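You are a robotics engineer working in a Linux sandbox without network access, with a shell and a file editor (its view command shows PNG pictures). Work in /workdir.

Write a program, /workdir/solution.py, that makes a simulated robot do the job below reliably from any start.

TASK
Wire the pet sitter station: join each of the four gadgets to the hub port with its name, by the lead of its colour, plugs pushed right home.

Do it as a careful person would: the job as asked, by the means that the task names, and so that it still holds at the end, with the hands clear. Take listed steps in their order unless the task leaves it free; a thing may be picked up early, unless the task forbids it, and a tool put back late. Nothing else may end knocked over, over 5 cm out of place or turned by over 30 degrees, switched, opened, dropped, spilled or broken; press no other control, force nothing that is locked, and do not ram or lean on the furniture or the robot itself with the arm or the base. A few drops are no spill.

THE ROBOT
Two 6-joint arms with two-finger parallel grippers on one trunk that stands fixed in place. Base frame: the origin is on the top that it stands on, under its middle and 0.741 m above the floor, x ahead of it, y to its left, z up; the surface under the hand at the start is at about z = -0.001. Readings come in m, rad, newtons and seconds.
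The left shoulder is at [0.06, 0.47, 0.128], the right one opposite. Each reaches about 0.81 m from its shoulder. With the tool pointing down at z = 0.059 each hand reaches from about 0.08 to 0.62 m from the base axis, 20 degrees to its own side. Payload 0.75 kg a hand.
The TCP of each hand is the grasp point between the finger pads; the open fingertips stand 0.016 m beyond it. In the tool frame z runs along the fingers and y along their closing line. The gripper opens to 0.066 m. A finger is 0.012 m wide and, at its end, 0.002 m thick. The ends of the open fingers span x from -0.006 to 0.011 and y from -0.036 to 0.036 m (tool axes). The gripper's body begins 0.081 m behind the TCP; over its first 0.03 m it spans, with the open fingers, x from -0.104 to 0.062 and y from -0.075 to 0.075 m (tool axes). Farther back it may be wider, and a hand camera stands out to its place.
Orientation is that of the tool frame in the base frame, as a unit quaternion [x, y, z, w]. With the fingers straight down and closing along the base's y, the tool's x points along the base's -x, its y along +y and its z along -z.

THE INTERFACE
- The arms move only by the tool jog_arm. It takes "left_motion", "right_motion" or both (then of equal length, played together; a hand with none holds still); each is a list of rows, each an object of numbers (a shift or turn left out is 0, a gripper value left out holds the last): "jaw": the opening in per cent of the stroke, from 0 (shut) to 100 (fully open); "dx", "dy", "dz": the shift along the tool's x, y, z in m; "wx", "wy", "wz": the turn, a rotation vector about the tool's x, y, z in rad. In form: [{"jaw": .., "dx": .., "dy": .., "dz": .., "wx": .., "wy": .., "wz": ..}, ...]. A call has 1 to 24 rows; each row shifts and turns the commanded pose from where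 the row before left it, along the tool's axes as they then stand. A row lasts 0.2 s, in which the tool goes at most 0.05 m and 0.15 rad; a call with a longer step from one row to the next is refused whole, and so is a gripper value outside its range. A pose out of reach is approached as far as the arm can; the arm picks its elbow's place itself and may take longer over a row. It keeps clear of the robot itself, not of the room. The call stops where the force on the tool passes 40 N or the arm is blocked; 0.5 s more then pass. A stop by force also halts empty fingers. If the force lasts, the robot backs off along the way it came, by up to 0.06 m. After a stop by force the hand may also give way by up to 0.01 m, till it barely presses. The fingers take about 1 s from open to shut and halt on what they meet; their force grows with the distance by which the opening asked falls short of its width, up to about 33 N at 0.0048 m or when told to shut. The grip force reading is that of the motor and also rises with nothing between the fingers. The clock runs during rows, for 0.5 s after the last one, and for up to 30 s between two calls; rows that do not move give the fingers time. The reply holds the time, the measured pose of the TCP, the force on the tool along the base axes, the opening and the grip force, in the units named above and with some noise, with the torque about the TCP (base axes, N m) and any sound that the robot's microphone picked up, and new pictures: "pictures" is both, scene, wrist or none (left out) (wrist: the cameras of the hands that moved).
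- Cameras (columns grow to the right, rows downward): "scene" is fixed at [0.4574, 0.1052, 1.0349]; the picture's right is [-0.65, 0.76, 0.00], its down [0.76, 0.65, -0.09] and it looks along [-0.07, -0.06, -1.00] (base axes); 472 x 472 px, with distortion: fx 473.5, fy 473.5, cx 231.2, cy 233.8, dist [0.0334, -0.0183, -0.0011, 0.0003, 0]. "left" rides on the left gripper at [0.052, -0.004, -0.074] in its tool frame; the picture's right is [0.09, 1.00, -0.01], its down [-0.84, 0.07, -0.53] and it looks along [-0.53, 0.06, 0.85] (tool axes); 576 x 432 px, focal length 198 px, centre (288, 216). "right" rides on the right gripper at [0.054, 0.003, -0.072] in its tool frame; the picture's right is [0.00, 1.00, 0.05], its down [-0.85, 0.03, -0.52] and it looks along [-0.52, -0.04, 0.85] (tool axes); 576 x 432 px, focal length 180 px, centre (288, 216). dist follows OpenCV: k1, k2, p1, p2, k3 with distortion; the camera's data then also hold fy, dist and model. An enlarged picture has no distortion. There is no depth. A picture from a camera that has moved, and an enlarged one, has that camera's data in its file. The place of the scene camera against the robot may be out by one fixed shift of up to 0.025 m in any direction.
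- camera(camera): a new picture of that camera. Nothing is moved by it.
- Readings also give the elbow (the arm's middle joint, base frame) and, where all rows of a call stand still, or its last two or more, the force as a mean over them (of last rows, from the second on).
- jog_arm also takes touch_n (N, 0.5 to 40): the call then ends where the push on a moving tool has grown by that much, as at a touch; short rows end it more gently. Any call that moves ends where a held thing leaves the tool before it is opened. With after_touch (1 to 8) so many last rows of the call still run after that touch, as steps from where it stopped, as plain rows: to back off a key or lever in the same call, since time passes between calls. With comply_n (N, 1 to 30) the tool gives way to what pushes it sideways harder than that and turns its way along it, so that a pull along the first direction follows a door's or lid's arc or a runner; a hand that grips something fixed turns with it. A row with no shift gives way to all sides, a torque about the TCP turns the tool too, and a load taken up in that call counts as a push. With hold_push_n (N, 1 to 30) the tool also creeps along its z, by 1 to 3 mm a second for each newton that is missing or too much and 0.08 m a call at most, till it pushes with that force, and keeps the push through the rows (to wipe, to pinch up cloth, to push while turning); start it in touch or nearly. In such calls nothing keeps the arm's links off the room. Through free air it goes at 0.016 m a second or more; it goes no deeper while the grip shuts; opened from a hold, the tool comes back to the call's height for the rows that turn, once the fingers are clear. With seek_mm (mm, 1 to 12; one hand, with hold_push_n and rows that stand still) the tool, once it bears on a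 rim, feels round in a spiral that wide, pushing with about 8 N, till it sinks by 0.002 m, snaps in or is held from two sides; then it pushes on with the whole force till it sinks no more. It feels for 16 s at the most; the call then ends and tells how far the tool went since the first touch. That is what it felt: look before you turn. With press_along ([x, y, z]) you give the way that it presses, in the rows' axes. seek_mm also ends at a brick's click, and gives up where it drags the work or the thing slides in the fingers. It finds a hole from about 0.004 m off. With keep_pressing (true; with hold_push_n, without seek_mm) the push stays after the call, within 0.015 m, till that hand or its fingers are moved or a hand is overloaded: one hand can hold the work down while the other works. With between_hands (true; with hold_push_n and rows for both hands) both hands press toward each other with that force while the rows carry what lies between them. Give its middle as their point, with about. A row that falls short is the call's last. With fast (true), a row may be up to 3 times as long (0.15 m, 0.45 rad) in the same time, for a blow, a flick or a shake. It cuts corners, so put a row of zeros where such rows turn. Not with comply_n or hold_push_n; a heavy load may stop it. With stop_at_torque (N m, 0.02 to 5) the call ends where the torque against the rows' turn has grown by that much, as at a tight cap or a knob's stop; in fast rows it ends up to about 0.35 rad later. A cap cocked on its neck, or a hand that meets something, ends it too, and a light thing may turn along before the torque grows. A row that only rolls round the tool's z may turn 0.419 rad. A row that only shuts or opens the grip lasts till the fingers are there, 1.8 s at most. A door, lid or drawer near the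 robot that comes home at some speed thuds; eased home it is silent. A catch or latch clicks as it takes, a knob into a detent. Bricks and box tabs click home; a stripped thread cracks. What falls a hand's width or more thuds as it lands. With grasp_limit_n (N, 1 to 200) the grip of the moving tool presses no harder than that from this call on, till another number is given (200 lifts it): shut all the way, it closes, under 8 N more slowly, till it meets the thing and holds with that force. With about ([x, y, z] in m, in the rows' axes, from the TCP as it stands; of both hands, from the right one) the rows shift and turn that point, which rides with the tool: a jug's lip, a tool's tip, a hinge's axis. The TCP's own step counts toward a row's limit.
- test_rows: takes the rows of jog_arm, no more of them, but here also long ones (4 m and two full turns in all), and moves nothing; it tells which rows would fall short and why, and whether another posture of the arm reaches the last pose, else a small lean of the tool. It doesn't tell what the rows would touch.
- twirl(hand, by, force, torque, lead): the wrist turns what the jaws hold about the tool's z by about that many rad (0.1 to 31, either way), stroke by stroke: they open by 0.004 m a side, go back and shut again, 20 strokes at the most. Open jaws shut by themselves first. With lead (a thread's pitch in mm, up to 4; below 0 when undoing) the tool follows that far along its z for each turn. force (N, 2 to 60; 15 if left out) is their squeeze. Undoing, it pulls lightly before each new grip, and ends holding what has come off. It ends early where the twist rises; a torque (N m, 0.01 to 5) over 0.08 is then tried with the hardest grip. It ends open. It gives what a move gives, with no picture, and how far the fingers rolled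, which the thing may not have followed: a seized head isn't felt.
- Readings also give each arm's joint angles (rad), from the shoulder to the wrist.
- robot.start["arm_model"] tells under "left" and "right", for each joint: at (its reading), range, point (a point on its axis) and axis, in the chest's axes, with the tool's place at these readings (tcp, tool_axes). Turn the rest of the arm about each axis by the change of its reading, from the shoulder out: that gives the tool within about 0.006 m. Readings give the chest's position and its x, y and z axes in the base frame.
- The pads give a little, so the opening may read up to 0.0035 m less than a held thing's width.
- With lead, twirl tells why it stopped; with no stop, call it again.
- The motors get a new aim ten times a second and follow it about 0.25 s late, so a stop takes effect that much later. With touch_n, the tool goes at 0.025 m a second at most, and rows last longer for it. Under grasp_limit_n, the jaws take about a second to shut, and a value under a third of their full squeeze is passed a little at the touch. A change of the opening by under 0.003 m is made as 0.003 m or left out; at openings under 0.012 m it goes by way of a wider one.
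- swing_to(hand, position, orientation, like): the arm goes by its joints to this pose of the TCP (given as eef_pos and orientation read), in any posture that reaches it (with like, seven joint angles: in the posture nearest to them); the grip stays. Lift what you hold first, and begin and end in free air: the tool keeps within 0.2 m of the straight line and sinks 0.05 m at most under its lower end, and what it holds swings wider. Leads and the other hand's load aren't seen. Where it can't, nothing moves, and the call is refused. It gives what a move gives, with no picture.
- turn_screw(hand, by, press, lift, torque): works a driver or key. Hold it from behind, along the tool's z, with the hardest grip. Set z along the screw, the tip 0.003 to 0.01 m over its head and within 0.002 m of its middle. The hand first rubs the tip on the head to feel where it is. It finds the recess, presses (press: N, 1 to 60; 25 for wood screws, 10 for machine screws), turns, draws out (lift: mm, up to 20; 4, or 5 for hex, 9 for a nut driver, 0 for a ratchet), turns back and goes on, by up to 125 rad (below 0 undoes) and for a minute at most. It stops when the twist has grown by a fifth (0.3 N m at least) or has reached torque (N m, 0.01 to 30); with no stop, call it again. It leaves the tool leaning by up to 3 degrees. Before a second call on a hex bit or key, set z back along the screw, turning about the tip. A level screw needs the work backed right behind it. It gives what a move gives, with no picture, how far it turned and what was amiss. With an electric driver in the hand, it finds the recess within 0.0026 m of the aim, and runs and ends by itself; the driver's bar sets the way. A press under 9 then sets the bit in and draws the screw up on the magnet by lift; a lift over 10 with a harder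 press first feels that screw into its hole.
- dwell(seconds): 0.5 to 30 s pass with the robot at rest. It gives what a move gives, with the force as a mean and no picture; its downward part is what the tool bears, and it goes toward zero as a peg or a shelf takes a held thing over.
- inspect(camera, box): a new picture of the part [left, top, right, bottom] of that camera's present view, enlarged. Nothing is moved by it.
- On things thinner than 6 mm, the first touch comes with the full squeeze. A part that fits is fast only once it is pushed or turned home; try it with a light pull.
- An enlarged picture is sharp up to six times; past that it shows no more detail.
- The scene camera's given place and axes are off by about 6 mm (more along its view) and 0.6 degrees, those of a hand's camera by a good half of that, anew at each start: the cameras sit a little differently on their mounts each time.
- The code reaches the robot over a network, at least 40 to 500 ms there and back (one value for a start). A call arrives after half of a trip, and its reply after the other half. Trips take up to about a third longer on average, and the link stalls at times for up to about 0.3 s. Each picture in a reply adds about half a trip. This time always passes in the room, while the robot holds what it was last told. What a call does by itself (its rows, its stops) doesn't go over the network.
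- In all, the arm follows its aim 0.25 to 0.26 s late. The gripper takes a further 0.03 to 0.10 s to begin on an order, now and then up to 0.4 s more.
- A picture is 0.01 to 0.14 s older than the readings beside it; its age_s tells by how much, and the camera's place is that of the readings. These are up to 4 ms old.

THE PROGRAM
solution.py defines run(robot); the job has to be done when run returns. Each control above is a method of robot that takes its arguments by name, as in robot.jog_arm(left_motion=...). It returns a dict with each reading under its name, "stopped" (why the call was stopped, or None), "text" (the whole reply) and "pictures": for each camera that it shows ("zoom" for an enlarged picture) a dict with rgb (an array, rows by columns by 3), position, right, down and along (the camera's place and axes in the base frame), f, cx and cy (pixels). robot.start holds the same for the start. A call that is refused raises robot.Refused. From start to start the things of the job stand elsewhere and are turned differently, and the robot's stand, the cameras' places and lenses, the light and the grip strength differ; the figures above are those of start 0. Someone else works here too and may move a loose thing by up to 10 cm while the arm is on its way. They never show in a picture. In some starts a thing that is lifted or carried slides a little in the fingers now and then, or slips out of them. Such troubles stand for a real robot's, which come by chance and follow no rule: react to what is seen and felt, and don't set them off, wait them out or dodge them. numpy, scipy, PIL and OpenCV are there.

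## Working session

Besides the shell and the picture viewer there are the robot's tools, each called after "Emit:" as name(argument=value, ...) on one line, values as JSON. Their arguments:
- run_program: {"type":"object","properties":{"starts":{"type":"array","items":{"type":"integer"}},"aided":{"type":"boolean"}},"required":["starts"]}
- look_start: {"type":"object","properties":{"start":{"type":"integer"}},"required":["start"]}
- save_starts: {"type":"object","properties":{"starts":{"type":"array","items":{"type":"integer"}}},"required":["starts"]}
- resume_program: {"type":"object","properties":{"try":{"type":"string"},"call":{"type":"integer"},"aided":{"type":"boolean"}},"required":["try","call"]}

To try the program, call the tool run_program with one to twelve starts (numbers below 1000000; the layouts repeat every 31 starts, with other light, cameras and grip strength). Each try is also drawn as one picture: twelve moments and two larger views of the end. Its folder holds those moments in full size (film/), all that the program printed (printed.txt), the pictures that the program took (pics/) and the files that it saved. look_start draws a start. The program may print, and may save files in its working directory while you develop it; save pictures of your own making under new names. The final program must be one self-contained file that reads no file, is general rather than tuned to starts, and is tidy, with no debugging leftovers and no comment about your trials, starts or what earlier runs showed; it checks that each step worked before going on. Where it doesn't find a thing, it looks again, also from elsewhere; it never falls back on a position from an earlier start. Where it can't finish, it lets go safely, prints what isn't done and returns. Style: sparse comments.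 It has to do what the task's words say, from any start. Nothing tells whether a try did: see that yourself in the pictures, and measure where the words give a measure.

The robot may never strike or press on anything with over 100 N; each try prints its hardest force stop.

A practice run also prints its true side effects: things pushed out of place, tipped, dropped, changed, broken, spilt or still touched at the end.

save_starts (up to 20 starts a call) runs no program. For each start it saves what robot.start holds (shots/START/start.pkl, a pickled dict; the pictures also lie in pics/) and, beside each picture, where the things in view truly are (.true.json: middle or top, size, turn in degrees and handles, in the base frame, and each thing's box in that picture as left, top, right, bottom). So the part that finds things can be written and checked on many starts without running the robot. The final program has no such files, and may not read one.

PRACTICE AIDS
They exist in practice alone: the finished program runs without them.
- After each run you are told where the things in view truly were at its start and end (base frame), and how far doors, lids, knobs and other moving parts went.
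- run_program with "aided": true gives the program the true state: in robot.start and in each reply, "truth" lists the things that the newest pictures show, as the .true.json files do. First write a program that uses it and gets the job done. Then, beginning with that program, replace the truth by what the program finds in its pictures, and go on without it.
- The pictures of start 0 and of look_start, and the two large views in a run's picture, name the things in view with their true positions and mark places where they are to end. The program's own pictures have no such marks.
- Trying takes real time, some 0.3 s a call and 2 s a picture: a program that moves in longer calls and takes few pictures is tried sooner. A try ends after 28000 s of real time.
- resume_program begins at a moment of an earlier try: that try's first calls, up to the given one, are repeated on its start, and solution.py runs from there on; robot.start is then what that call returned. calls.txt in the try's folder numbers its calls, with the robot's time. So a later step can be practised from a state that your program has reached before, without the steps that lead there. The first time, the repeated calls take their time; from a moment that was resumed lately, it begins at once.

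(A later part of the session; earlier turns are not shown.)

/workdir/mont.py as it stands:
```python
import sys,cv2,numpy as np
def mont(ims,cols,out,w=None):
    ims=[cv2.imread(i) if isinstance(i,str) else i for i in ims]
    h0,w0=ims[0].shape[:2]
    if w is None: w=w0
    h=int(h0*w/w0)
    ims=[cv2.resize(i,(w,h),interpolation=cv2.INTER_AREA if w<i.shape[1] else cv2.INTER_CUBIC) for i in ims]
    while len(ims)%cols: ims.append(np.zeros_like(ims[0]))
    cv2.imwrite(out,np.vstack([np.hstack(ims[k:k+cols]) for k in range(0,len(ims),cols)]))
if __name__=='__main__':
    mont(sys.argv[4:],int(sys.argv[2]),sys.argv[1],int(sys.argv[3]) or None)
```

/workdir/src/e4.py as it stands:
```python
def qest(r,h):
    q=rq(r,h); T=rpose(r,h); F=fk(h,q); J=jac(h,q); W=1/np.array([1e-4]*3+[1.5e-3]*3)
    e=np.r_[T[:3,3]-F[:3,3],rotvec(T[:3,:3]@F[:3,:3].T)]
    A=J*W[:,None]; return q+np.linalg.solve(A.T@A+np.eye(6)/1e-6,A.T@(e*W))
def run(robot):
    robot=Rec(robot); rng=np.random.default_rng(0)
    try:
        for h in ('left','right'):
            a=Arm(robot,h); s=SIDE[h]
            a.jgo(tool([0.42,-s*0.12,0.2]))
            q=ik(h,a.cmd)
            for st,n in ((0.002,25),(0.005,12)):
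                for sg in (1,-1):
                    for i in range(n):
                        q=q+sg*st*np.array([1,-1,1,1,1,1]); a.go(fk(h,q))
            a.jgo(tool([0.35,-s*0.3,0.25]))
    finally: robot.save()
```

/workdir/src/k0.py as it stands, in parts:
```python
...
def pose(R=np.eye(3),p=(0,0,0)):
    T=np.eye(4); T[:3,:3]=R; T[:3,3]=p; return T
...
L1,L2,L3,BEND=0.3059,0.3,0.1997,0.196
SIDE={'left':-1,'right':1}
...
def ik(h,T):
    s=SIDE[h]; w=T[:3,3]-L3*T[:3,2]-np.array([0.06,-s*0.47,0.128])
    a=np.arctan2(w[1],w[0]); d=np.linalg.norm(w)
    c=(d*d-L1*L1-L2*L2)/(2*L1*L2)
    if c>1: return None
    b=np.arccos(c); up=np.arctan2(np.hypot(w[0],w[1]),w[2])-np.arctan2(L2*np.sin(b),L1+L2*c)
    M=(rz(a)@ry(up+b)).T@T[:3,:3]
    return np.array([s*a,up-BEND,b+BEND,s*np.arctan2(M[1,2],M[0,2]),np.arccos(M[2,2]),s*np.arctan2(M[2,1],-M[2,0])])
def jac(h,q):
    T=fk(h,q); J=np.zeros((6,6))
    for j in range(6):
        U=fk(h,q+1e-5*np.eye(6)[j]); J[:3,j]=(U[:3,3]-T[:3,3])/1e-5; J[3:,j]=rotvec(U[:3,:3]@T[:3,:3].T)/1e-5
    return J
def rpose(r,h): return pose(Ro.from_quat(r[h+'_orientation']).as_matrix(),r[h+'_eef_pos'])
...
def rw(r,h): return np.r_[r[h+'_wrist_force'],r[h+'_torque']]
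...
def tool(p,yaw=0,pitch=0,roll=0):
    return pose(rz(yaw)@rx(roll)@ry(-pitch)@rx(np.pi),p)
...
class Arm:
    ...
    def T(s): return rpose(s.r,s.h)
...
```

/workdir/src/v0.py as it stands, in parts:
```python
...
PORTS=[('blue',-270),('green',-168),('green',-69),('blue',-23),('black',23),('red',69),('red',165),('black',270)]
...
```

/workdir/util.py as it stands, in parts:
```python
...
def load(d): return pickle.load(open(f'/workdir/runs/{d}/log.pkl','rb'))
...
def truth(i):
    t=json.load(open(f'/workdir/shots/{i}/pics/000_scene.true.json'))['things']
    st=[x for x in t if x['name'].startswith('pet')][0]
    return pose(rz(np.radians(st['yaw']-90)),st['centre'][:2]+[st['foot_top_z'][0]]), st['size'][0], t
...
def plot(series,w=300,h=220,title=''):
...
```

```bash
cd /workdir && cat src/e3.py && cat src/e5.py && cat a5.py && cat shots/0/pics/*scene*.true.json | head -120
```

```text
DEAD=np.array([0.005,0.011,0.010,0.004,0.004,0.005]); BIAS=np.array([0.001,-0.006,0,-0.003,0.001,0.003])
class Hand(Arm):
    def __init__(s,robot,h):
        super().__init__(robot,h); v=View(robot.start['pictures'][h]); s.X0=inv(s.T)@v.T; s.X=finger_fit(v,s.X0,0.0659); s.C=np.eye(4)
    @property
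    def true(s): return s.C@s.T
    def settle(s,T,tol=0.0006,n=6):
        G=inv(s.C)@T; qg=ik(s.h,G)
        for i in range(n):
            e=np.linalg.norm(G[:3,3]-s.T[:3,3]); a=np.linalg.norm(rotvec(G[:3,:3].T@s.T[:3,:3]))
            if e<tol and a<0.012: break
            dq=qg-ik(s.h,s.T); s.go(fk(s.h,ik(s.h,s.cmd)+dq))
        print(' settle',i,np.round((s.T[:3,3]-G[:3,3])*1000,1),np.round(np.degrees(rotvec(s.T[:3,:3]@G[:3,:3].T)),1),s.r[s.h+'_wrist_force'])
    def view(s,P=None):
        if P is None: c=s.play([s.cmd],pictures='wrist')['pictures'][s.h]
        else:
            v=View(s.robot.start['pictures'][s.h]); uv=v.px(ap(inv(s.X),P)); lo=np.clip(uv.min(0),0,v.size-20); hi=np.clip(uv.max(0),lo+20,v.size)
            c=s.robot.inspect(camera=s.h,box=[int(a) for a in np.r_[lo,hi]])['pictures']['zoom']
        v=View(c); v.free=1-paint(v,inv(s.X),fingers(s.r[s.h+'_width']),int(v.f/190*1.5)+1).astype('f4'); v.tool=v.T@inv(s.X0); c['X']=s.X; c['X0']=s.X0; c['C']=s.C; c['w']=s.r[s.h+'_width']; c['h']=s.h; v.pic=c; return v
    def locate(s,S,sc,P=None,wide=True,sig=None):
        v=s.view(P); T,x,sd,q,n=station_fit(v,inv(s.C@v.tool@s.X)@S,ap(inv(S),s.true[:3,3]),sc,wide,sig)
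        print(' station',np.round(x*[1e3,1e3,1e3,57,57,57],1),np.round(sd*[1e3,1e3,1e3,57,57,57],1),'%.2f %d'%(q,n))
        if q>0.7: s.C=S@inv(T)@inv(v.tool@s.X)
        v.pic['TS']=T; return v
def ptruth(r,c,near):
    t=[t for t in r['truth'] if t['name']==c+' plug']
    return min(t,key=lambda t:np.linalg.norm(np.array(t['centre'][:2])-near[:2]))
def pt(r,c,near,S):
    t=ptruth(r,c,near); return np.round(ap(inv(S),t['centre'])*1000,1),t['yaw'],t['tilt'],t['foot_top_z']
def run(robot):
    robot=Rec(robot)
    try:
        st=[t for t in robot.start['truth'] if t['name'].startswith('pet')][0]; sc=st['size'][0]/0.636
        S=pose(rz(np.radians(st['yaw']-90)),st['centre'][:2]+[st['foot_top_z'][0]])@pose(p=[0.0447*sc,0,0])
        H={h:Hand(robot,h) for h in SIDE}
        for h,a in H.items(): a.jgo(fk(h,np.array([0.3,-0.3,1.6,0,1.8,-2.2])))
        for h,c,near,py in JOBS:
            a=H[h]; s=SIDE[h]; print('=====',h,c)
            a.jgo(S@tool([0.1,-s*0.21,0.2])); a.go(S@tool([0.1,-s*0.21,0.07])); a.locate(S,sc)
            t=ptruth(robot.camera(camera='scene') if 0 else robot.start,c,np.array(near))
            Pl=pose(rz(np.radians(t['yaw']-90)),t['centre'][:2]+[S[2,3]+0.007*sc])@pose(p=[-(42-PLUG[c][1])/2000*sc,0,0])
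            G=tool([0,0,0],0,np.radians(-5))@pose(p=[-0.0035,0,-0.011]); G[0,3]+=0.017
            a.go(inv(a.C)@pose(p=[0,0,0.035])@Pl@G,jaw=55); a.settle(pose(p=[0,0,0.03])@Pl@G,0.002)
            v=a.view(ap(inv(a.true)@Pl,box([-30,60],[-30,30],[0])))
            T,x,sd,q,n=plug_fit(v,inv(a.C@v.tool@a.X)@Pl,c,sc,np.array([.006,.006,.003,.02,.02,.1]),15); v.pic['TP']=T; v.pic['col']=c
            print(' plug',np.round(x*[1e3,1e3,1e3,57,57,57],1),np.round(sd*[1e3,1e3,1e3,57,57,57],1),'%.2f %d'%(q,n))
            Pl=a.C@v.tool@a.X@T
            a.settle(pose(p=[0,0,0.02])@Pl@G,0.001); a.go(pose(p=[0,0,-0.017])@a.cmd,0.008); a.settle(Pl@G)
            B=ap(inv(G),box([-25,48],[-20,20],[0]))
            def inhand(Hp,sig=np.array([.003,.001,.003,.03,.08,.03])):
                v=a.view(B); T,x,sd,q,n=plug_fit(v,inv(a.X)@Hp,c,sc,sig,5); v.pic['TP']=T; v.pic['col']=c
                print(' inhand',np.round(x*[1e3,1e3,1e3,57,57,57],1),np.round(sd*[1e3,1e3,1e3,57,57,57],1),'%.2f %d'%(q,n), pt(robot.log[-1][2],c,a.true[:3,3],S)); return a.X@T
            Hp=inhand(inv(G))
            r=a.play([a.cmd],jaw=0); print(' grip',r[h+'_width'],r[h+'_finger_force'])
            Hp=inhand(Hp)
            a.go(pose(p=[0,0,0.04])@a.cmd,0.015)
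            Port=S@pose(p=np.array([0,py,PZ])/1000*sc); tl=PLUG[c][1]/1000*sc
            a.go(inv(a.C)@Port@pose(p=[tl+0.035,0,0.003])@inv(Hp),0.02); a.settle(Port@pose(p=[tl+0.03,0,0])@inv(Hp),0.001); a.view()
            Hp=inhand(Hp)
            for gap,k in ((0.015,3),(0.005,1),(0.003,0.3),(0.003,0.3)):
                a.locate(S,sc,np.vstack([ap(inv(a.true)@Port,box([0],[-20,20],[-25,25])),B.mean(0)]),False,np.array([.002,.002,.002,.01,.01,.01])*k)
                a.settle(Port@pose(p=[tl+gap,0,0])@inv(Hp),0.0004)
            print(' home at',np.round(ap(inv(S)@Port,[(42-PLUG[c][1])/2000*sc,0,0])*1000,1))
            insert(robot,a,Port,Hp,tl,lambda:inhand(Hp))
            a.play([a.cmd],jaw=45); inhand(Hp)
            a.go(pose(p=[0.01,0,0.05])@a.cmd,0.015); a.view(); print(pt(a.r,c,a.true[:3,3],S))
            a.go(pose(p=[0.0,0,0.1])@a.cmd)
    finally: robot.save()
def insert(robot,a,Port,Hp,tl,look):
    for i in range(16):
        r=a.go(pose(p=-0.003*Port[:3,0])@a.cmd); E=inv(Port)@a.true@Hp
        print('  push',i,np.round(E[:3,3]*1000,1),np.round(np.degrees(rotvec(E[:3,:3])),1),r[a.h+'_wrist_force'],[l for l in r['text'].split('\n') if 'sound' in l or 'heard' in l])
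        if i%4==3: look()
        if r[a.h+'_wrist_force'][0]>28 or r['stopped']: break
    look()
    while a.r[a.h+'_wrist_force'][0]>3: a.go(pose(p=0.004*Port[:3,0])@a.cmd)
JOBS=[('left','red',(0.45,0.455),165),('right','green',(0.42,-0.2),-168),('left','black',(0.42,0.07),23)]

def run(robot):
    robot=Rec(robot)
    try:
        st=[t for t in robot.start['truth'] if t['name'].startswith('pet')][0]; sc=st['size'][0]/0.636
        S=pose(rz(np.radians(st['yaw']-90)),st['centre'][:2]+[st['foot_top_z'][0]])@pose(p=[0.0447*sc,0,0])
        H={h:Hand(robot,h) for h in SIDE}
        for h,a in H.items(): a.jgo(fk(h,np.array([0.3,-0.3,1.6,0,1.8,-2.2])))
        for h,a in H.items():
            s=SIDE[h]
            a.jgo(S@tool([0.1,-s*0.21,0.2])); a.go(S@tool([0.1,-s*0.21,0.07])); a.locate(S,sc)
            for c,y in (PORTS[::-1][:6] if h=='left' else PORTS[:6]):
                for x,z,pit in ((0.05,0.05,-25),(0.075,0.06,0)):
                    a.go(inv(a.C)@S@tool([x,y/1000*sc,z],0,np.radians(pit))); a.locate(S,sc)
                    v=a.view(ap(inv(a.true)@S,box([0],[y-27,y+27],[-2,70])*sc)); v.pic['port']=(c,y); v.pic['TS']=inv(a.C@v.tool@a.X)@S
            a.go(pose(p=[0,0,0.15])@a.cmd); a.jgo(fk(h,np.array([0.3,-0.3,1.6,0,1.8,-2.2])))
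    finally: robot.save()
from util import *
exec(open('src/v0.py').read())
ims=[]
for i in (16,25):
    L=load(f'009_start{i}'); S,l,t=truth(i); s=l/0.636
    for c,r in pics(L,['zoom']):
        y=c['port'][1]; T=inv(c['TS']); T[:3,3]/=s
        ims.append(rect(c,T,[0,y,0],[0,1,0],[0,0,-1],(-28,28),(-72,4),0.4)[...,::-1])
mont(ims,12,'v/m.png')
{"time_s": 0.0, "things": [{"name": "green lead", "centre": [0.493, -0.222, 0.012], "corners": [[0.408, -0.307, 0.016], [0.506, -0.286, 0.011], [0.529, -0.158, 0.011], [0.436, -0.17, 0.014]], "top_z": 0.016, "box": [77, 135, 141, 223]}, {"name": "green plug", "centre": [0.383, -0.309, 0.016], "size": [0.014, 0.014, 0.055], "yaw": 95.0, "tilt": 90, "foot_top_z": [0.009, 0.022], "box": [99, 115, 115, 136]}, {"name": "green plug", "centre": [0.405, -0.195, 0.016], "size": [0.014, 0.014, 0.055], "yaw": 130.0, "tilt": 90, "foot_top_z": [0.009, 0.022], "box": [136, 155, 144, 180]}, {"name": "black lead", "centre": [0.519, -0.008, 0.012], "corners": [[0.413, 0.06, 0.016], [0.476, -0.11, 0.016], [0.567, -0.075, 0.011], [0.513, 0.061, 0.011]], "top_z": 0.016, "box": [131, 218, 230, 289]}, {"name": "black plug", "centre": [0.452, -0.112, 0.016], "size": [0.014, 0.014, 0.051], "yaw": 95.0, "tilt": 90, "foot_top_z": [0.009, 0.022], "box": [147, 199, 163, 219]}, {"name": "black plug", "centre": [0.393, 0.048, 0.016], "size": [0.014, 0.014, 0.051], "yaw": 120.0, "tilt": 90, "foot_top_z": [0.009, 0.022], "box": [227, 225, 235, 248]}, {"name": "blue lead", "centre": [0.519, 0.151, 0.012], "corners": [[0.421, 0.212, 0.016], [0.448, 0.09, 0.016], [0.557, 0.095, 0.011], [0.563, 0.189, 0.011]], "top_z": 0.016, "box": [196, 270, 282, 343]}, {"name": "blue plug", "centre": [0.423, 0.09, 0.016], "size": [0.017, 0.014, 0.054], "yaw": 89.0, "tilt": 90,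 "foot_top_z": [0.009, 0.022], "box": [228, 249, 247, 270]}, {"name": "blue plug", "centre": [0.397, 0.217, 0.016], "size": [0.017, 0.014, 0.054], "yaw": 78.0, "tilt": 90, "foot_top_z": [0.009, 0.022], "box": [280, 280, 303, 299]}, {"name": "red lead", "centre": [0.498, 0.35, 0.012], "corners": [[0.413, 0.4, 0.016], [0.418, 0.268, 0.016], [0.539, 0.309, 0.011], [0.534, 0.409, 0.011]], "top_z": 0.016, "box": [279, 314, 355, 404]}, {"name": "red plug", "centre": [0.396, 0.263, 0.016], "size": [0.018, 0.014, 0.05], "yaw": 104.0, "tilt": 90, "foot_top_z": [0.009, 0.022], "box": [302, 292, 316, 315]}, {"name": "red plug", "centre": [0.39, 0.398, 0.016], "size": [0.018, 0.014, 0.05], "yaw": 96.0, "tilt": 90, "foot_top_z": [0.009, 0.022], "box": [353, 333, 369, 356]}, {"name": "pet sitter station", "centre": [0.31, 0.06, 0.067], "size": [0.628, 0.088, 0.117], "yaw": 89.0, "tilt": 0, "foot_top_z": [0.009, 0.125], "box": [137, 99, 394, 325]}, {"name": "wiring board", "centre": [0.43, 0.058, 0.004], "size": [0.86, 0.34, 0.01], "yaw": 89.0, "tilt": 0, "foot_top_z": [-0.001, 0.009], "box": [22, 66, 430, 453]}]}
```

View /workdir/start0/pics/000_scene.png

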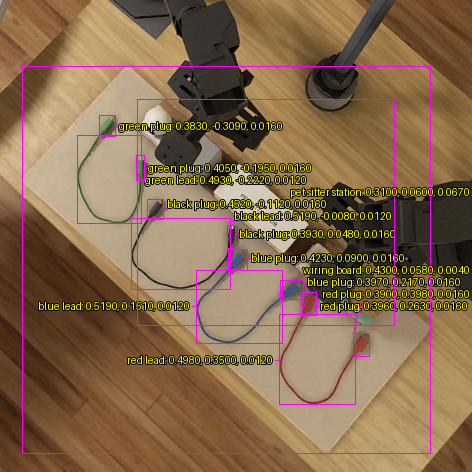

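```bash
cd /workdir && python3 a5.py && ls v | head -30 && ls runs/006_start0/pics runs/007_start10/pics
```

```text
m.png
m2.png
rest.png
sc0.png
sc12.png
sc18.png
sc24.png
sc6.png
runs/006_start0/pics:
000_left.json
000_left.png
000_right.json
000_right.png
000_scene.json
000_scene.png
011_scene.json
011_scene.png
012_zoom.json
012_zoom.png
013_zoom.json
013_zoom.png
014_zoom.json
014_zoom.png
018_left.json
018_left.png
020_left.json
020_left.png
023_left.json
023_left.png
026_left.json
026_left.png
029_left.json
029_left.png
036_right.json
036_right.png
039_right.json
039_right.png
041_right.json
041_right.png
044_right.json
044_right.png
047_right.json
047_right.png

runs/007_start10/pics:
000_left.json
000_left.png
000_right.json
000_right.png
000_scene.json
000_scene.png
012_left.json
012_left.png
021_zoom.json
021_zoom.png
037_zoom.json
037_zoom.png
040_zoom.json
040_zoom.png
050_left.json
050_left.png
051_zoom.json
051_zoom.png
052_zoom.json
052_zoom.png
060_zoom.json
060_zoom.png
068_zoom.json
068_zoom.png
076_zoom.json
076_zoom.png
088_zoom.json
088_zoom.png
094_zoom.json
094_zoom.png
100_zoom.json
100_zoom.png
105_zoom.json
105_zoom.png
106_zoom.json
106_zoom.png
112_zoom.json
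112_zoom.png
114_left.json
114_left.png
121_right.json
121_right.png
130_zoom.json
130_zoom.png
146_zoom.json
146_zoom.png
148_zoom.json
148_zoom.png
158_right.json
158_right.png
159_zoom.json
159_zoom.png
160_zoom.json
160_zoom.png
168_zoom.json
168_zoom.png
176_zoom.json
176_zoom.png
183_zoom.json
183_zoom.png
195_zoom.json
195_zoom.png
200_zoom.json
200_zoom.png
206_zoom.json
206_zoom.png
211_zoom.json
211_zoom.png
212_zoom.json
212_zoom.png
215_zoom.json
215_zoom.png
218_right.json
218_right.png
222_left.json
222_left.png
227_zoom.json
227_zoom.png
242_zoom.json
242_zoom.png
244_zoom.json
244_zoom.png
254_left.json
254_left.png
255_zoom.json
255_zoom.png
256_zoom.json
256_zoom.png
263_zoom.json
263_zoom.png
271_zoom.json
271_zoom.png
278_zoom.json
278_zoom.png
290_zoom.json
290_zoom.png
295_zoom.json
295_zoom.png
300_zoom.json
300_zoom.png
305_zoom.json
305_zoom.png
306_zoom.json
306_zoom.png
312_zoom.json
312_zoom.png
314_left.json
314_left.png
```

View /workdir/v/m.png

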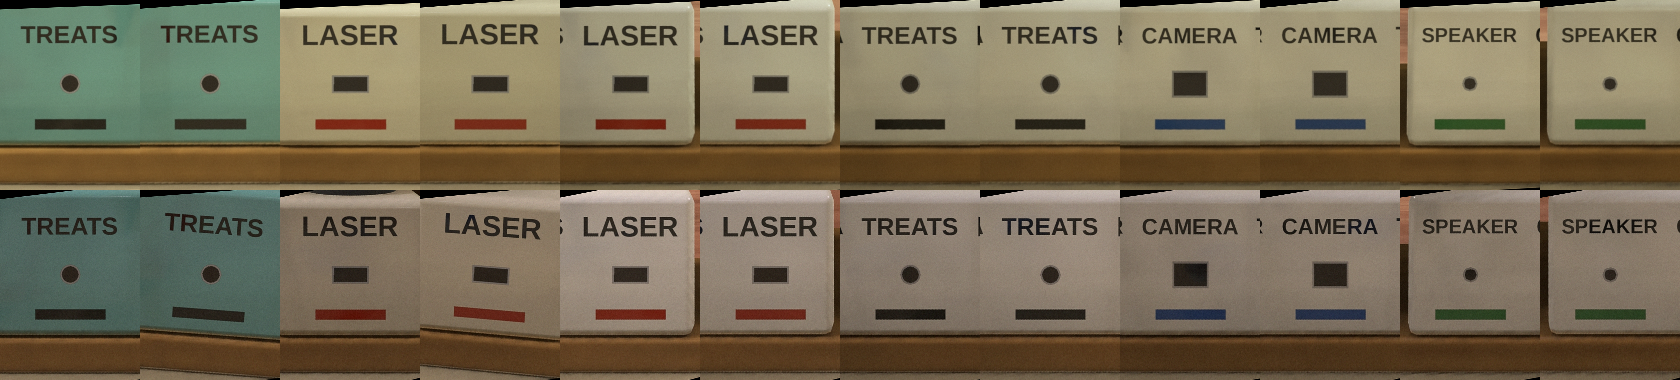

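```bash
cd /workdir && cat > a7.py <<'EOF'
from util import *
W=pickle.load(open('faces.pkl','rb')); res=0.05; ims=[]; NAME=dict(black='TREATS',red='LASER',blue='CAMERA',green='SPEAKER'); G={}
for col,l in W.items():
    ref=l[-2].astype('f4'); acc=[]
    for im in l:
        M=np.eye(3,dtype='f4')
        for b in (12,4): _,M=cv2.findTransformECC(cv2.GaussianBlur(ref,(0,0),b),cv2.GaussianBlur(im.astype('f4'),(0,0),b),M,cv2.MOTION_HOMOGRAPHY,(3,30,1e-5),None,1)
        acc.append(cv2.warpPerspective(im.astype('f4'),M,im.shape[::-1],flags=cv2.WARP_INVERSE_MAP|1))
    a=np.mean(acc,0); m=a[400:700]>0.5; hy=np.where(m)[1].mean(); hz=np.where(m)[0].mean()+400
    m=a[770:980]>0.5; print(col,'bar',(np.where(m)[1].mean()-hy)*res,(hz-770-np.where(m)[0].mean())*res)
    t=(a>0.5).astype('u1'); t[330:]=0; t[:,:40]=0; t[:,-40:]=0; t[:40]=0
    cs,hi=cv2.findContours(t,cv2.RETR_CCOMP,cv2.CHAIN_APPROX_NONE); o=cv2.cvtColor((255-np.clip(a,0,1)*200).astype('u1'),8)
    outer=sorted([i for i in range(len(cs)) if hi[0,i,3]<0],key=lambda i:cs[i][:,0,0].min())
    for ch,i in zip(NAME[col],outer):
        ps=[cs[i]]+[cs[j] for j in range(len(cs)) if hi[0,j,3]==i]
        P=[np.c_[(p[:,0,0]-hy)*res,(hz-p[:,0,1])*res] for p in ps]; lo=P[0].min(0)-res/2; up=P[0].max(0)+res/2
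        print(' ',ch,np.round([lo[0],up[0],(lo[0]+up[0])/2,lo[1],up[1]],2)); G[col,ch]=P
        cv2.polylines(o,[cv2.approxPolyDP(p,2.5,True) for p in ps],True,(0,0,255),1)
    ims.append(o)
pickle.dump(G,open('glyph.pkl','wb'))
mont(ims,4,'v/m.png',450)
for ch,col in zip('LASERTCMPK',['red']*5+['black','blue','blue','green','green']):
    E=G[col,'E'][0]; b,t=E[:,1].min(),E[:,1].max(); P=G[col,ch]; c=(P[0][:,0].min()+P[0][:,0].max())/2
    print(ch,[cv2.approxPolyDP(((p-[c,b])/(t-b)*100).astype('f4'),1.6,True).round().astype(int).ravel().tolist() for p in P])
EOF
python3 a7.py
```

```text
black bar 0.05228167500667098 -15.868018260968421
  T [-19.44 -13.64 -16.54  15.96  22.61]
  R [-12.89  -6.79  -9.84  15.96  22.61]
  E [-5.74 -0.24 -2.99 15.96 22.61]
  A [ 0.46  6.91  3.68 15.96 22.61]
  T [ 6.71 12.46  9.58 15.96 22.61]
  S [12.91 18.76 15.83 15.86 22.76]
red bar 0.010672009372342472 -15.835404642620958
  L [-18.8  -12.95 -15.87  15.41  23.16]
  A [-12.2   -4.75  -8.47  15.41  23.16]
  S [-3.9   2.8  -0.55 15.31 23.31]
  E [ 4.05 10.4   7.23 15.41 23.21]
  R [11.6  18.65 15.13 15.46 23.21]
blue bar 0.07864205885757941 -15.883562494968812
  C [-19.13 -13.48 -16.3   16.12  22.42]
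  A [-12.78  -7.03  -9.9   16.22  22.27]
  M [-6.08  0.07 -3.   16.22 22.27]
  E [ 1.17  6.07  3.62 16.22 22.27]
  R [ 7.17 12.62  9.9  16.22 22.27]
  A [13.22 18.92 16.07 16.22 22.27]
green bar -0.013614828989079798 -15.904528032562665
  S [-19.17 -14.47 -16.82  16.44  22.24]
  P [-13.67  -9.17 -11.42  16.59  22.09]
  E [-8.27 -3.82 -6.04 16.59 22.09]
  A [-3.27  1.93 -0.67 16.59 22.09]
  K [ 2.83  7.83  5.33 16.59 22.09]
  E [ 8.53 12.98 10.76 16.59 22.09]
  R [13.83 18.68 16.26 16.54 22.09]
L [[-36, 99, -37, 1, 36, 1, 37, 15, -14, 15, -17, 17, -17, 98]]
A [[-11, 99, -47, 1, -28, 1, -21, 21, -17, 26, 19, 26, 30, 1, 48, 1, 13, 99], [0, 81, 3, 79, 15, 45, 12, 41, -10, 41, -14, 43]]
S [[-22, 98, -33, 91, -38, 82, -38, 68, -35, 59, -23, 50, 16, 39, 24, 32, 24, 25, 15, 15, -4, 14, -18, 18, -25, 28, -43, 24, -39, 14, -29, 5, -15, -1, 11, -1, 29, 4, 39, 12, 42, 19, 43, 35, 38, 45, 27, 54, -14, 65, -20, 75, -15, 83, -5, 86, 13, 85, 23, 75, 38, 77, 40, 81, 36, 89, 27, 97, 12, 101, -9, 101]]
E [[-40, 99, -41, 1, 39, 1, 41, 14, 39, 15, 1, 15, -19, 15, -21, 17, -21, 40, -18, 43, 33, 43, 32, 57, -18, 57, -21, 60, -20, 83, 36, 85, 38, 87, 37, 99]]
R [[-45, 99, -45, 1, -25, 2, -25, 37, -23, 39, -4, 39, 2, 37, 25, 1, 45, 1, 21, 39, 21, 42, 31, 48, 40, 59, 42, 74, 37, 87, 31, 94, 15, 99], [-25, 83, -23, 85, 14, 83, 21, 75, 21, 63, 9, 54, -22, 54, -25, 57]]
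T [[-42, 100, -42, 85, -14, 85, -10, 82, -10, 2, -5, 0, 9, 1, 10, 82, 14, 85, 42, 85, 43, 99]]
C [[-15, 101, -30, 93, -42, 78, -47, 58, -47, 44, -42, 25, -28, 7, -18, 1, -8, -2, 15, -2, 28, 2, 41, 13, 47, 25, 32, 31, 21, 18, 13, 14, -1, 12, -10, 15, -20, 23, -26, 37, -25, 67, -19, 78, -4, 88, 7, 88, 15, 86, 29, 72, 44, 75, 46, 79, 35, 93, 25, 99, 12, 102]]
M [[-50, 99, -50, 1, -34, 2, -34, 72, -32, 74, -10, 8, -5, 0, 8, 2, 28, 65, 32, 69, 33, 68, 33, 2, 51, 1, 50, 100, 23, 98, 3, 33, 0, 29, -3, 32, -23, 99]]
P [[28, 94, 11, 100, -40, 99, -41, 2, -39, 0, -21, 2, -21, 34, -19, 36, 17, 38, 33, 47, 40, 61, 41, 72, 38, 83], [-21, 83, -17, 86, 7, 86, 15, 83, 22, 74, 20, 60, 7, 50, -18, 50, -21, 53]]
K [[-44, 99, -44, 1, -25, 1, -25, 35, -20, 41, -12, 45, 23, 1, 44, 0, 44, 4, 2, 57, 41, 99, 20, 99, -21, 58, -25, 61, -25, 98, -28, 100]]
```

View /workdir/v/m.png

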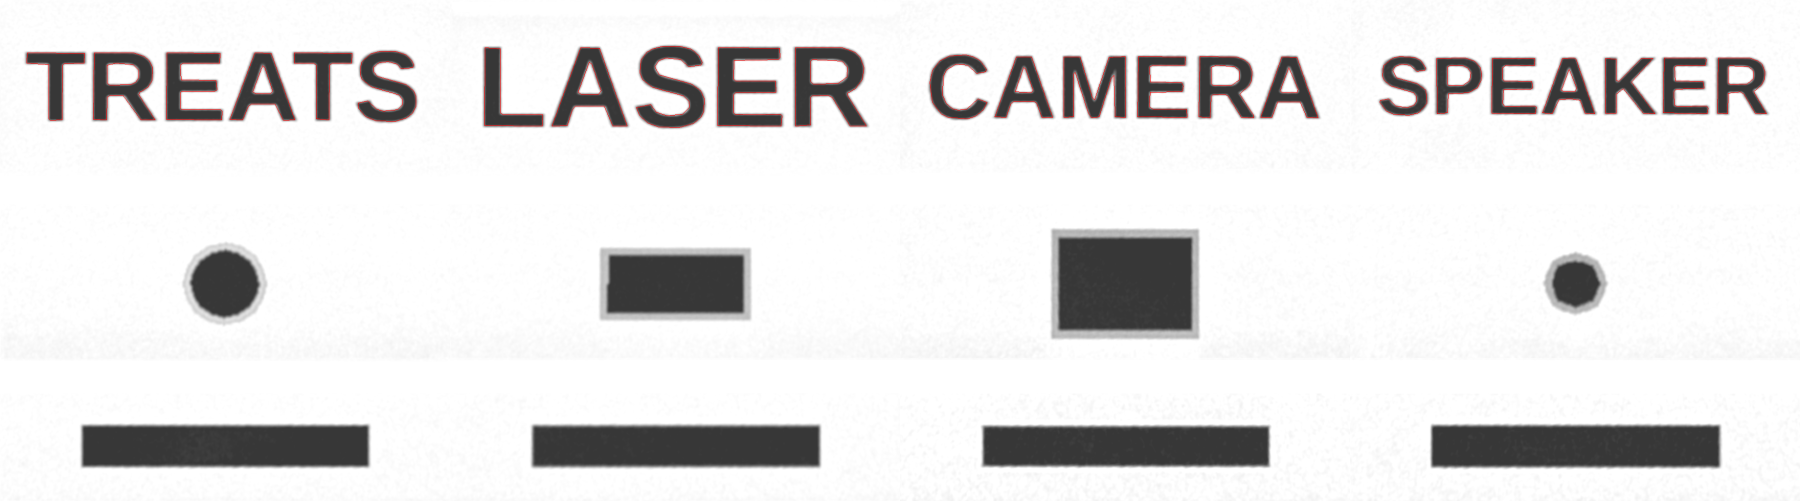

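```bash
cd /workdir && python3 mont.py v/m.png 4 472 runs/006_start10/pics/01[1-4]*.png runs/006_start25/pics/01[0-4]*.png; ls runs/006_start10/pics/*.png runs/006_start25/pics/*.png | head -40
```

```text
runs/006_start10/pics/000_left.png
runs/006_start10/pics/000_right.png
runs/006_start10/pics/000_scene.png
runs/006_start10/pics/011_scene.png
runs/006_start10/pics/012_zoom.png
runs/006_start10/pics/013_zoom.png
runs/006_start10/pics/014_zoom.png
runs/006_start10/pics/018_left.png
runs/006_start10/pics/020_left.png
runs/006_start10/pics/023_left.png
runs/006_start10/pics/025_left.png
runs/006_start10/pics/028_left.png
runs/006_start10/pics/035_right.png
runs/006_start10/pics/038_right.png
runs/006_start10/pics/040_right.png
runs/006_start10/pics/043_right.png
runs/006_start10/pics/046_right.png
runs/006_start25/pics/000_left.png
runs/006_start25/pics/000_right.png
runs/006_start25/pics/000_scene.png
runs/006_start25/pics/010_scene.png
runs/006_start25/pics/011_zoom.png
runs/006_start25/pics/012_zoom.png
runs/006_start25/pics/013_zoom.png
runs/006_start25/pics/017_left.png
runs/006_start25/pics/019_left.png
runs/006_start25/pics/022_left.png
runs/006_start25/pics/025_left.png
runs/006_start25/pics/028_left.png
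runs/006_start25/pics/035_right.png
runs/006_start25/pics/038_right.png
runs/006_start25/pics/040_right.png
runs/006_start25/pics/043_right.png
runs/006_start25/pics/047_right.png
```

View /workdir/v/m.png

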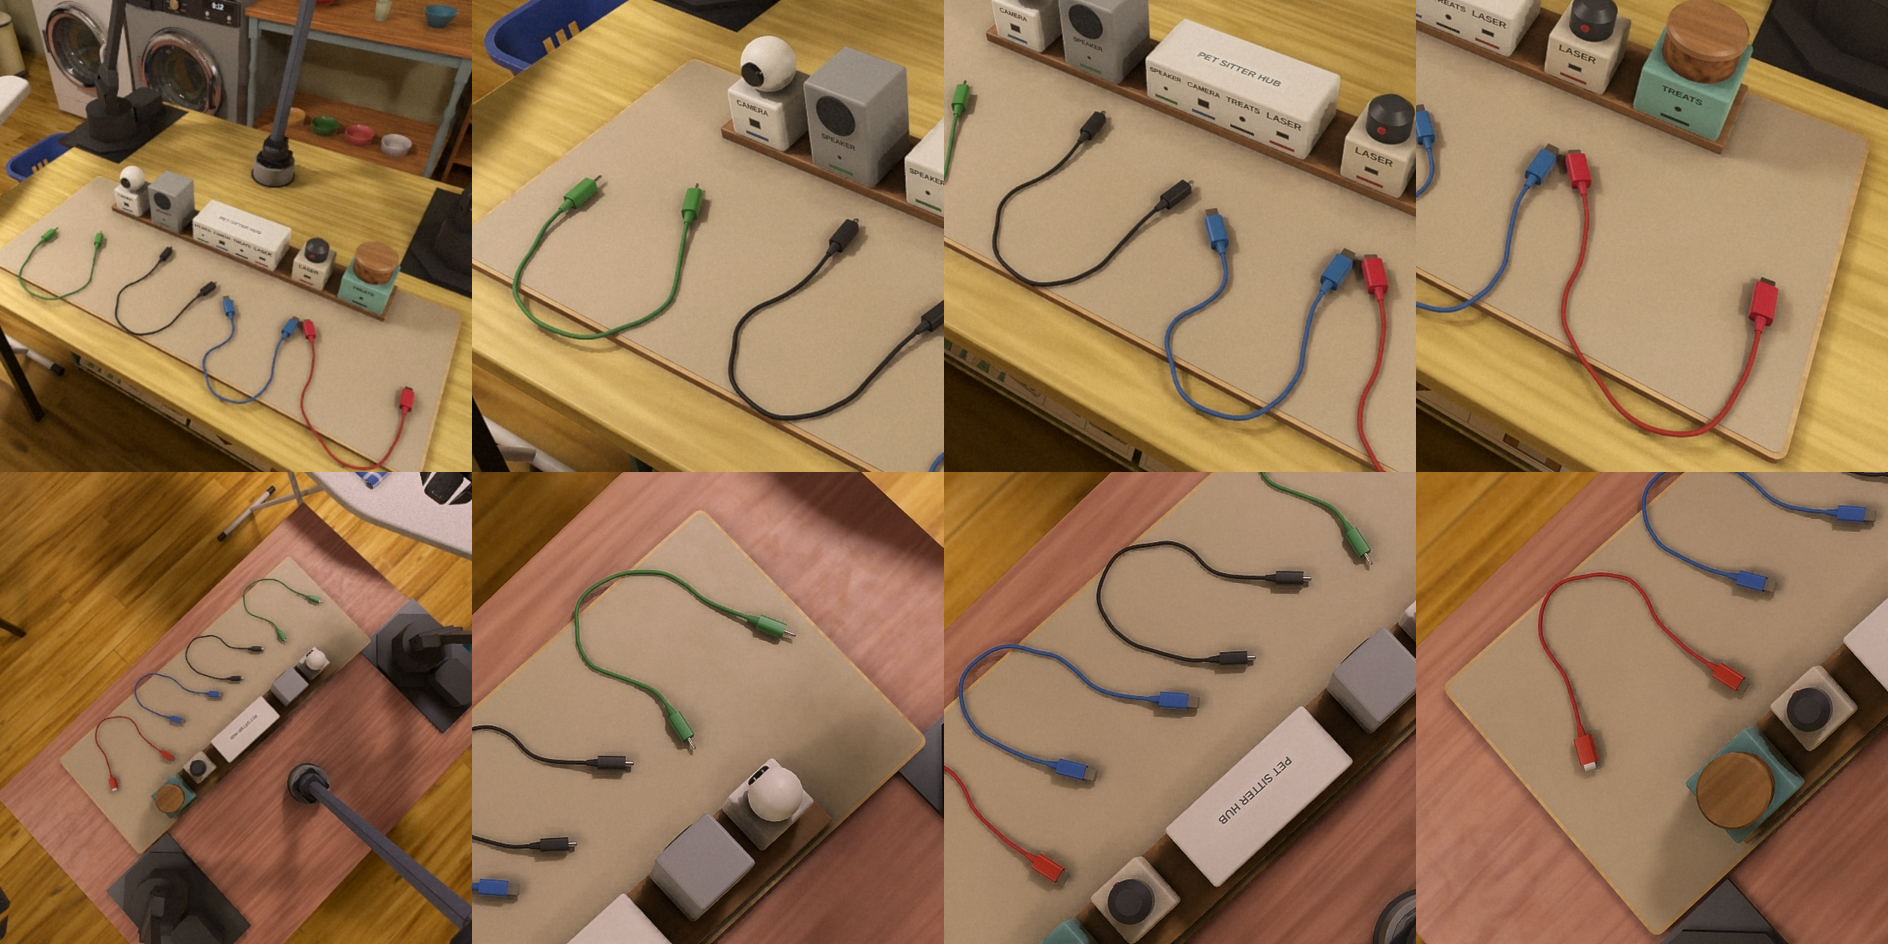

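```bash
cd /workdir && grep -n "def qest" -A6 src/e4.py; cat > a8.py <<'EOF'
from util import *
ims=[]
for run,lim in (('007_start10',200),('008_start4',2000)):
    L=load(run); D=[]
    for n,k,r,t in L[1:lim]:
        if n!='jog_arm': continue
        if 'out of reach' in r['text'] or r['stopped']: break
        h,cmd=t; q=ik(h,rpose(r,h)); c=ik(h,cmd)
        if q is None or c is None or np.abs(c-q).max()>0.3: continue
        D.append(np.r_[c-q,-jac(h,q).T@rw(r,h)])
    D=np.array(D)
    for j in range(6):
        a=np.polyfit(D[:,j],D[:,6+j],1); print(run,j,a,np.std(np.polyval(a,D[:,j])-D[:,6+j]))
        o=np.argsort(D[:,j]); ims.append(plot([(D[o,j],D[o,6+j])],title=str(j)))
mont(ims,6,'v/m.png')
print(L[5][2]['text'])
EOF
python3 a8.py
```

```text
1:def qest(r,h):
2-    q=rq(r,h); T=rpose(r,h); F=fk(h,q); J=jac(h,q); W=1/np.array([1e-4]*3+[1.5e-3]*3)
3-    e=np.r_[T[:3,3]-F[:3,3],rotvec(T[:3,:3]@F[:3,:3].T)]
4-    A=J*W[:,None]; return q+np.linalg.solve(A.T@A+np.eye(6)/1e-6,A.T@(e*W))
5-def run(robot):
6-    robot=Rec(robot); rng=np.random.default_rng(0)
7-    try:
007_start10 0 [50.941  0.081] 0.3201204108587189
007_start10 1 [15.7753  0.3222] 1.0924895111279482
007_start10 2 [113.4846   0.3053] 0.9719561289625035
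007_start10 3 [23.0822  0.3053] 0.21292332871161262
007_start10 4 [93.9723  0.2104] 0.6355487502260015
007_start10 5 [ 3.0664 -0.0197] 0.0404324853121306
008_start4 0 [24.4806 -0.0199] 0.26114653206723615
008_start4 1 [-12.6349  -0.226 ] 0.39786543519951545
008_start4 2 [30.0801 -0.0065] 0.9584896973581164
008_start4 3 [7.0142 0.0104] 0.11731612297151395
008_start4 4 [76.3945  0.4388] 0.6501893998779882
008_start4 5 [ 4.0311 -0.0008] 0.027568394028825004
time: 10.6
left_eef_pos: [0.4196, 0.1195, 0.2003]
left_orientation: [1.0, 0.002, -0.002, -0.002]
left_wrist_force: [1.6, -0.3, 0.9]
left_torque: [0.0, -0.01, 0.01]
left_width: 0.0661
left_finger_force: 0.0
left_joint angles: [0.773, 0.545, 0.0, 0.871, -0.002, 1.73, -2.365]
left_elbow: [0.208, 0.3259, 0.354]
right_eef_pos: [0.2819, -0.057, 0.278]
right_orientation: [-0.004, 1.0, -0.01, -0.006]
right_wrist_force: [-0.7, -0.4, -0.2]
right_torque: [-0.02, -0.01, -0.01]
right_width: 0.0661
right_finger_force: 0.0
right_joint angles: [1.077, 0.504, 0.0, 0.672, 0.002, 1.991, 1.07]
right_elbow: [0.1531, -0.2969, 0.362]
left joints allow a turn about the tool's z of: [0.698, -5.411]
chest position: [0.0001, 0.0001, 0.128]
chest axes: [[1.0, 0.0, 0.0], [0.0, 1.0, 0.0], [0.0, 0.0, 1.0]]
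```

View /workdir/v/m.png

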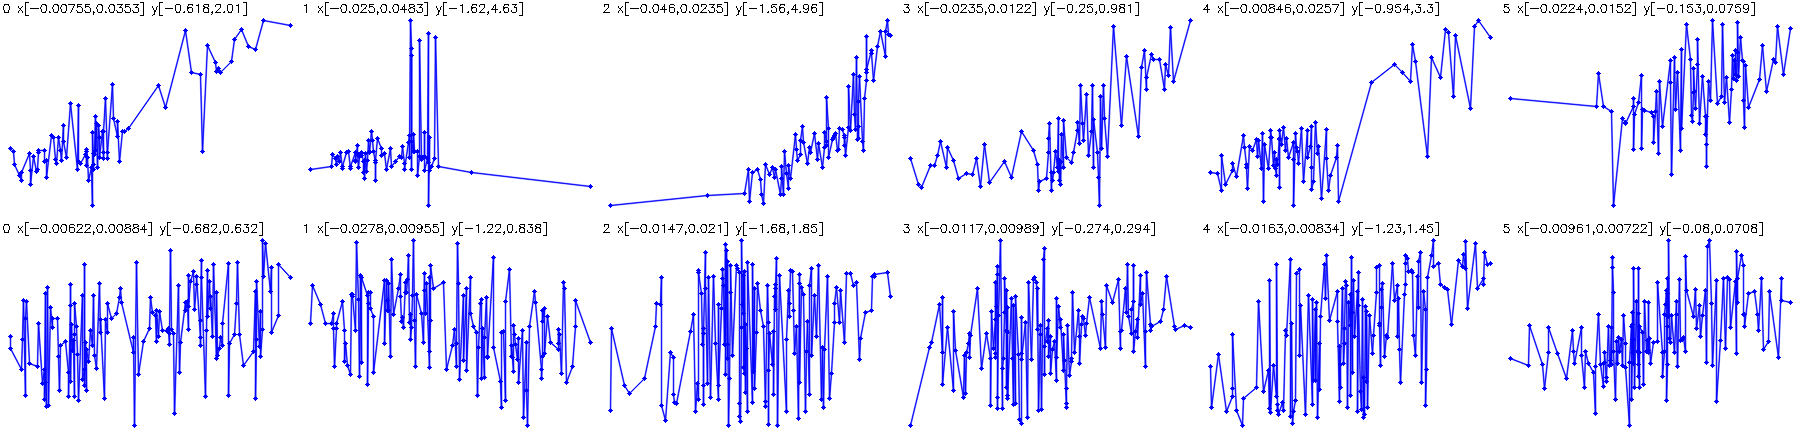

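```bash
cd /workdir && cat > a9.py <<'EOF'
from util import *
exec(open('src/v0.py').read())
R=[]
for i in range(31):
    S,l,t=truth(i); s=l/0.636; S=S@pose(p=[0.0447*s,0,0]); o=[]
    for c,y in PORTS:
        best=[]
        for h in SIDE:
            T=S@tool([0.042,y*s/1000,0.047]); w=T[:3,3]-L3*T[:3,2]-[0.06,-SIDE[h]*0.47,0.128]
            best.append((np.linalg.norm(w),h[0],-SIDE[h]*np.degrees(np.arctan2(S[1,0],S[0,0])-np.arctan2(w[1],w[0]))))
        b=min(best); o.append('%s%.3f'%(b[1],b[0])+('/%2d'%b[2] if abs(y)==270 else ''))
    R.append((S[0,3],'%2d x%.3f y%.3f yaw%3d '%(i,S[0,3],S[1,3],round(np.degrees(np.arctan2(S[1,0],S[0,0]))))+' '.join(o)))
for r in sorted(R): print(r[1])
EOF
python3 a9.py
```

```text
16 x0.234 y0.052 yaw -6 r0.340/59 r0.425 r0.512 l0.508 l0.471 l0.437 l0.371 l0.316/27
25 x0.258 y0.022 yaw -1 r0.357/46 r0.428 r0.504 r0.542 l0.505 l0.469 l0.400 l0.336/37
13 x0.277 y0.030 yaw -5 r0.361/50 r0.436 r0.515 l0.545 l0.510 l0.477 l0.415 l0.360/29
 1 x0.278 y0.052 yaw -1 r0.384/46 r0.458 r0.537 l0.525 l0.489 l0.454 l0.388 l0.330/29
 4 x0.304 y0.045 yaw -6 r0.385/50 r0.460 r0.539 l0.546 l0.514 l0.483 l0.426 l0.379/23
14 x0.306 y0.049 yaw  3 r0.420/38 r0.484 r0.554 l0.540 l0.504 l0.469 l0.402 l0.342/34
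28 x0.317 y0.065 yaw  6 r0.452/35 r0.512 l0.570 l0.533 l0.497 l0.462 l0.396 l0.335/34
26 x0.319 y0.031 yaw  0 r0.408/39 r0.472 r0.543 l0.563 l0.529 l0.495 l0.431 l0.373/31
10 x0.325 y0.069 yaw  1 r0.435/40 r0.503 l0.575 l0.538 l0.503 l0.470 l0.407 l0.355/25
 7 x0.327 y0.059 yaw  1 r0.434/40 r0.499 r0.571 l0.546 l0.511 l0.478 l0.416 l0.363/27
22 x0.342 y0.085 yaw -4 r0.442/47 r0.516 l0.569 l0.537 l0.506 l0.477 l0.425 l0.387/16
30 x0.346 y0.043 yaw -8 r0.396/47 r0.473 r0.556 l0.574 l0.542 l0.512 l0.460 l0.420/16
 6 x0.350 y0.089 yaw  5 r0.484/35 r0.545 l0.570 l0.534 l0.500 l0.467 l0.406 l0.354/26
 0 x0.354 y0.059 yaw -1 r0.441/39 r0.509 r0.583 l0.564 l0.530 l0.498 l0.439 l0.392/22
20 x0.360 y0.084 yaw  3 r0.475/36 r0.539 l0.582 l0.546 l0.512 l0.479 l0.418 l0.369/22
12 x0.365 y0.087 yaw  8 r0.507/30 r0.562 l0.582 l0.546 l0.511 l0.477 l0.413 l0.358/29
 5 x0.365 y0.060 yaw  3 r0.472/34 r0.531 r0.597 l0.567 l0.533 l0.501 l0.441 l0.388/27
 3 x0.366 y0.065 yaw  3 r0.474/34 r0.534 l0.598 l0.563 l0.529 l0.497 l0.437 l0.385/26
24 x0.374 y0.017 yaw -5 r0.422/39 r0.487 r0.559 r0.594 l0.575 l0.546 l0.491 l0.445/23
11 x0.400 y0.080 yaw  5 r0.516/31 r0.572 l0.609 l0.574 l0.541 l0.510 l0.451 l0.402/24
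18 x0.407 y0.037 yaw -3 r0.467/36 r0.528 r0.597 l0.611 l0.581 l0.553 l0.500 l0.457/21
 2 x0.414 y0.006 yaw  4 r0.488/24 r0.534 r0.590 r0.619 l0.604 l0.571 l0.509 l0.451/33
 9 x0.428 y0.104 yaw 10 r0.567/24 r0.616 l0.612 l0.575 l0.540 l0.507 l0.445 l0.393/24
15 x0.435 y0.035 yaw  2 r0.503/27 r0.556 r0.619 l0.632 l0.598 l0.566 l0.507 l0.457/23
 8 x0.445 y0.078 yaw  8 r0.560/24 r0.607 l0.641 l0.605 l0.571 l0.539 l0.478 l0.426/25
21 x0.445 y0.057 yaw  0 r0.515/31 r0.573 r0.639 l0.624 l0.592 l0.563 l0.511 l0.469/18
17 x0.450 y0.071 yaw  0 r0.523/31 r0.583 l0.648 l0.616 l0.585 l0.557 l0.505 l0.466/16
23 x0.452 y-0.008 yaw -7 r0.464/33 r0.523 r0.590 r0.623 l0.646 l0.619 l0.571 l0.531/18
27 x0.452 y0.017 yaw 11 r0.555/16 r0.588 r0.633 l0.652 l0.616 l0.582 l0.514 l0.450/37
29 x0.455 y-0.001 yaw -5 r0.476/30 r0.533 r0.599 r0.633 l0.642 l0.614 l0.562 l0.520/19
19 x0.474 y0.029 yaw  4 r0.544/22 r0.589 r0.644 l0.660 l0.627 l0.596 l0.537 l0.486/25
```

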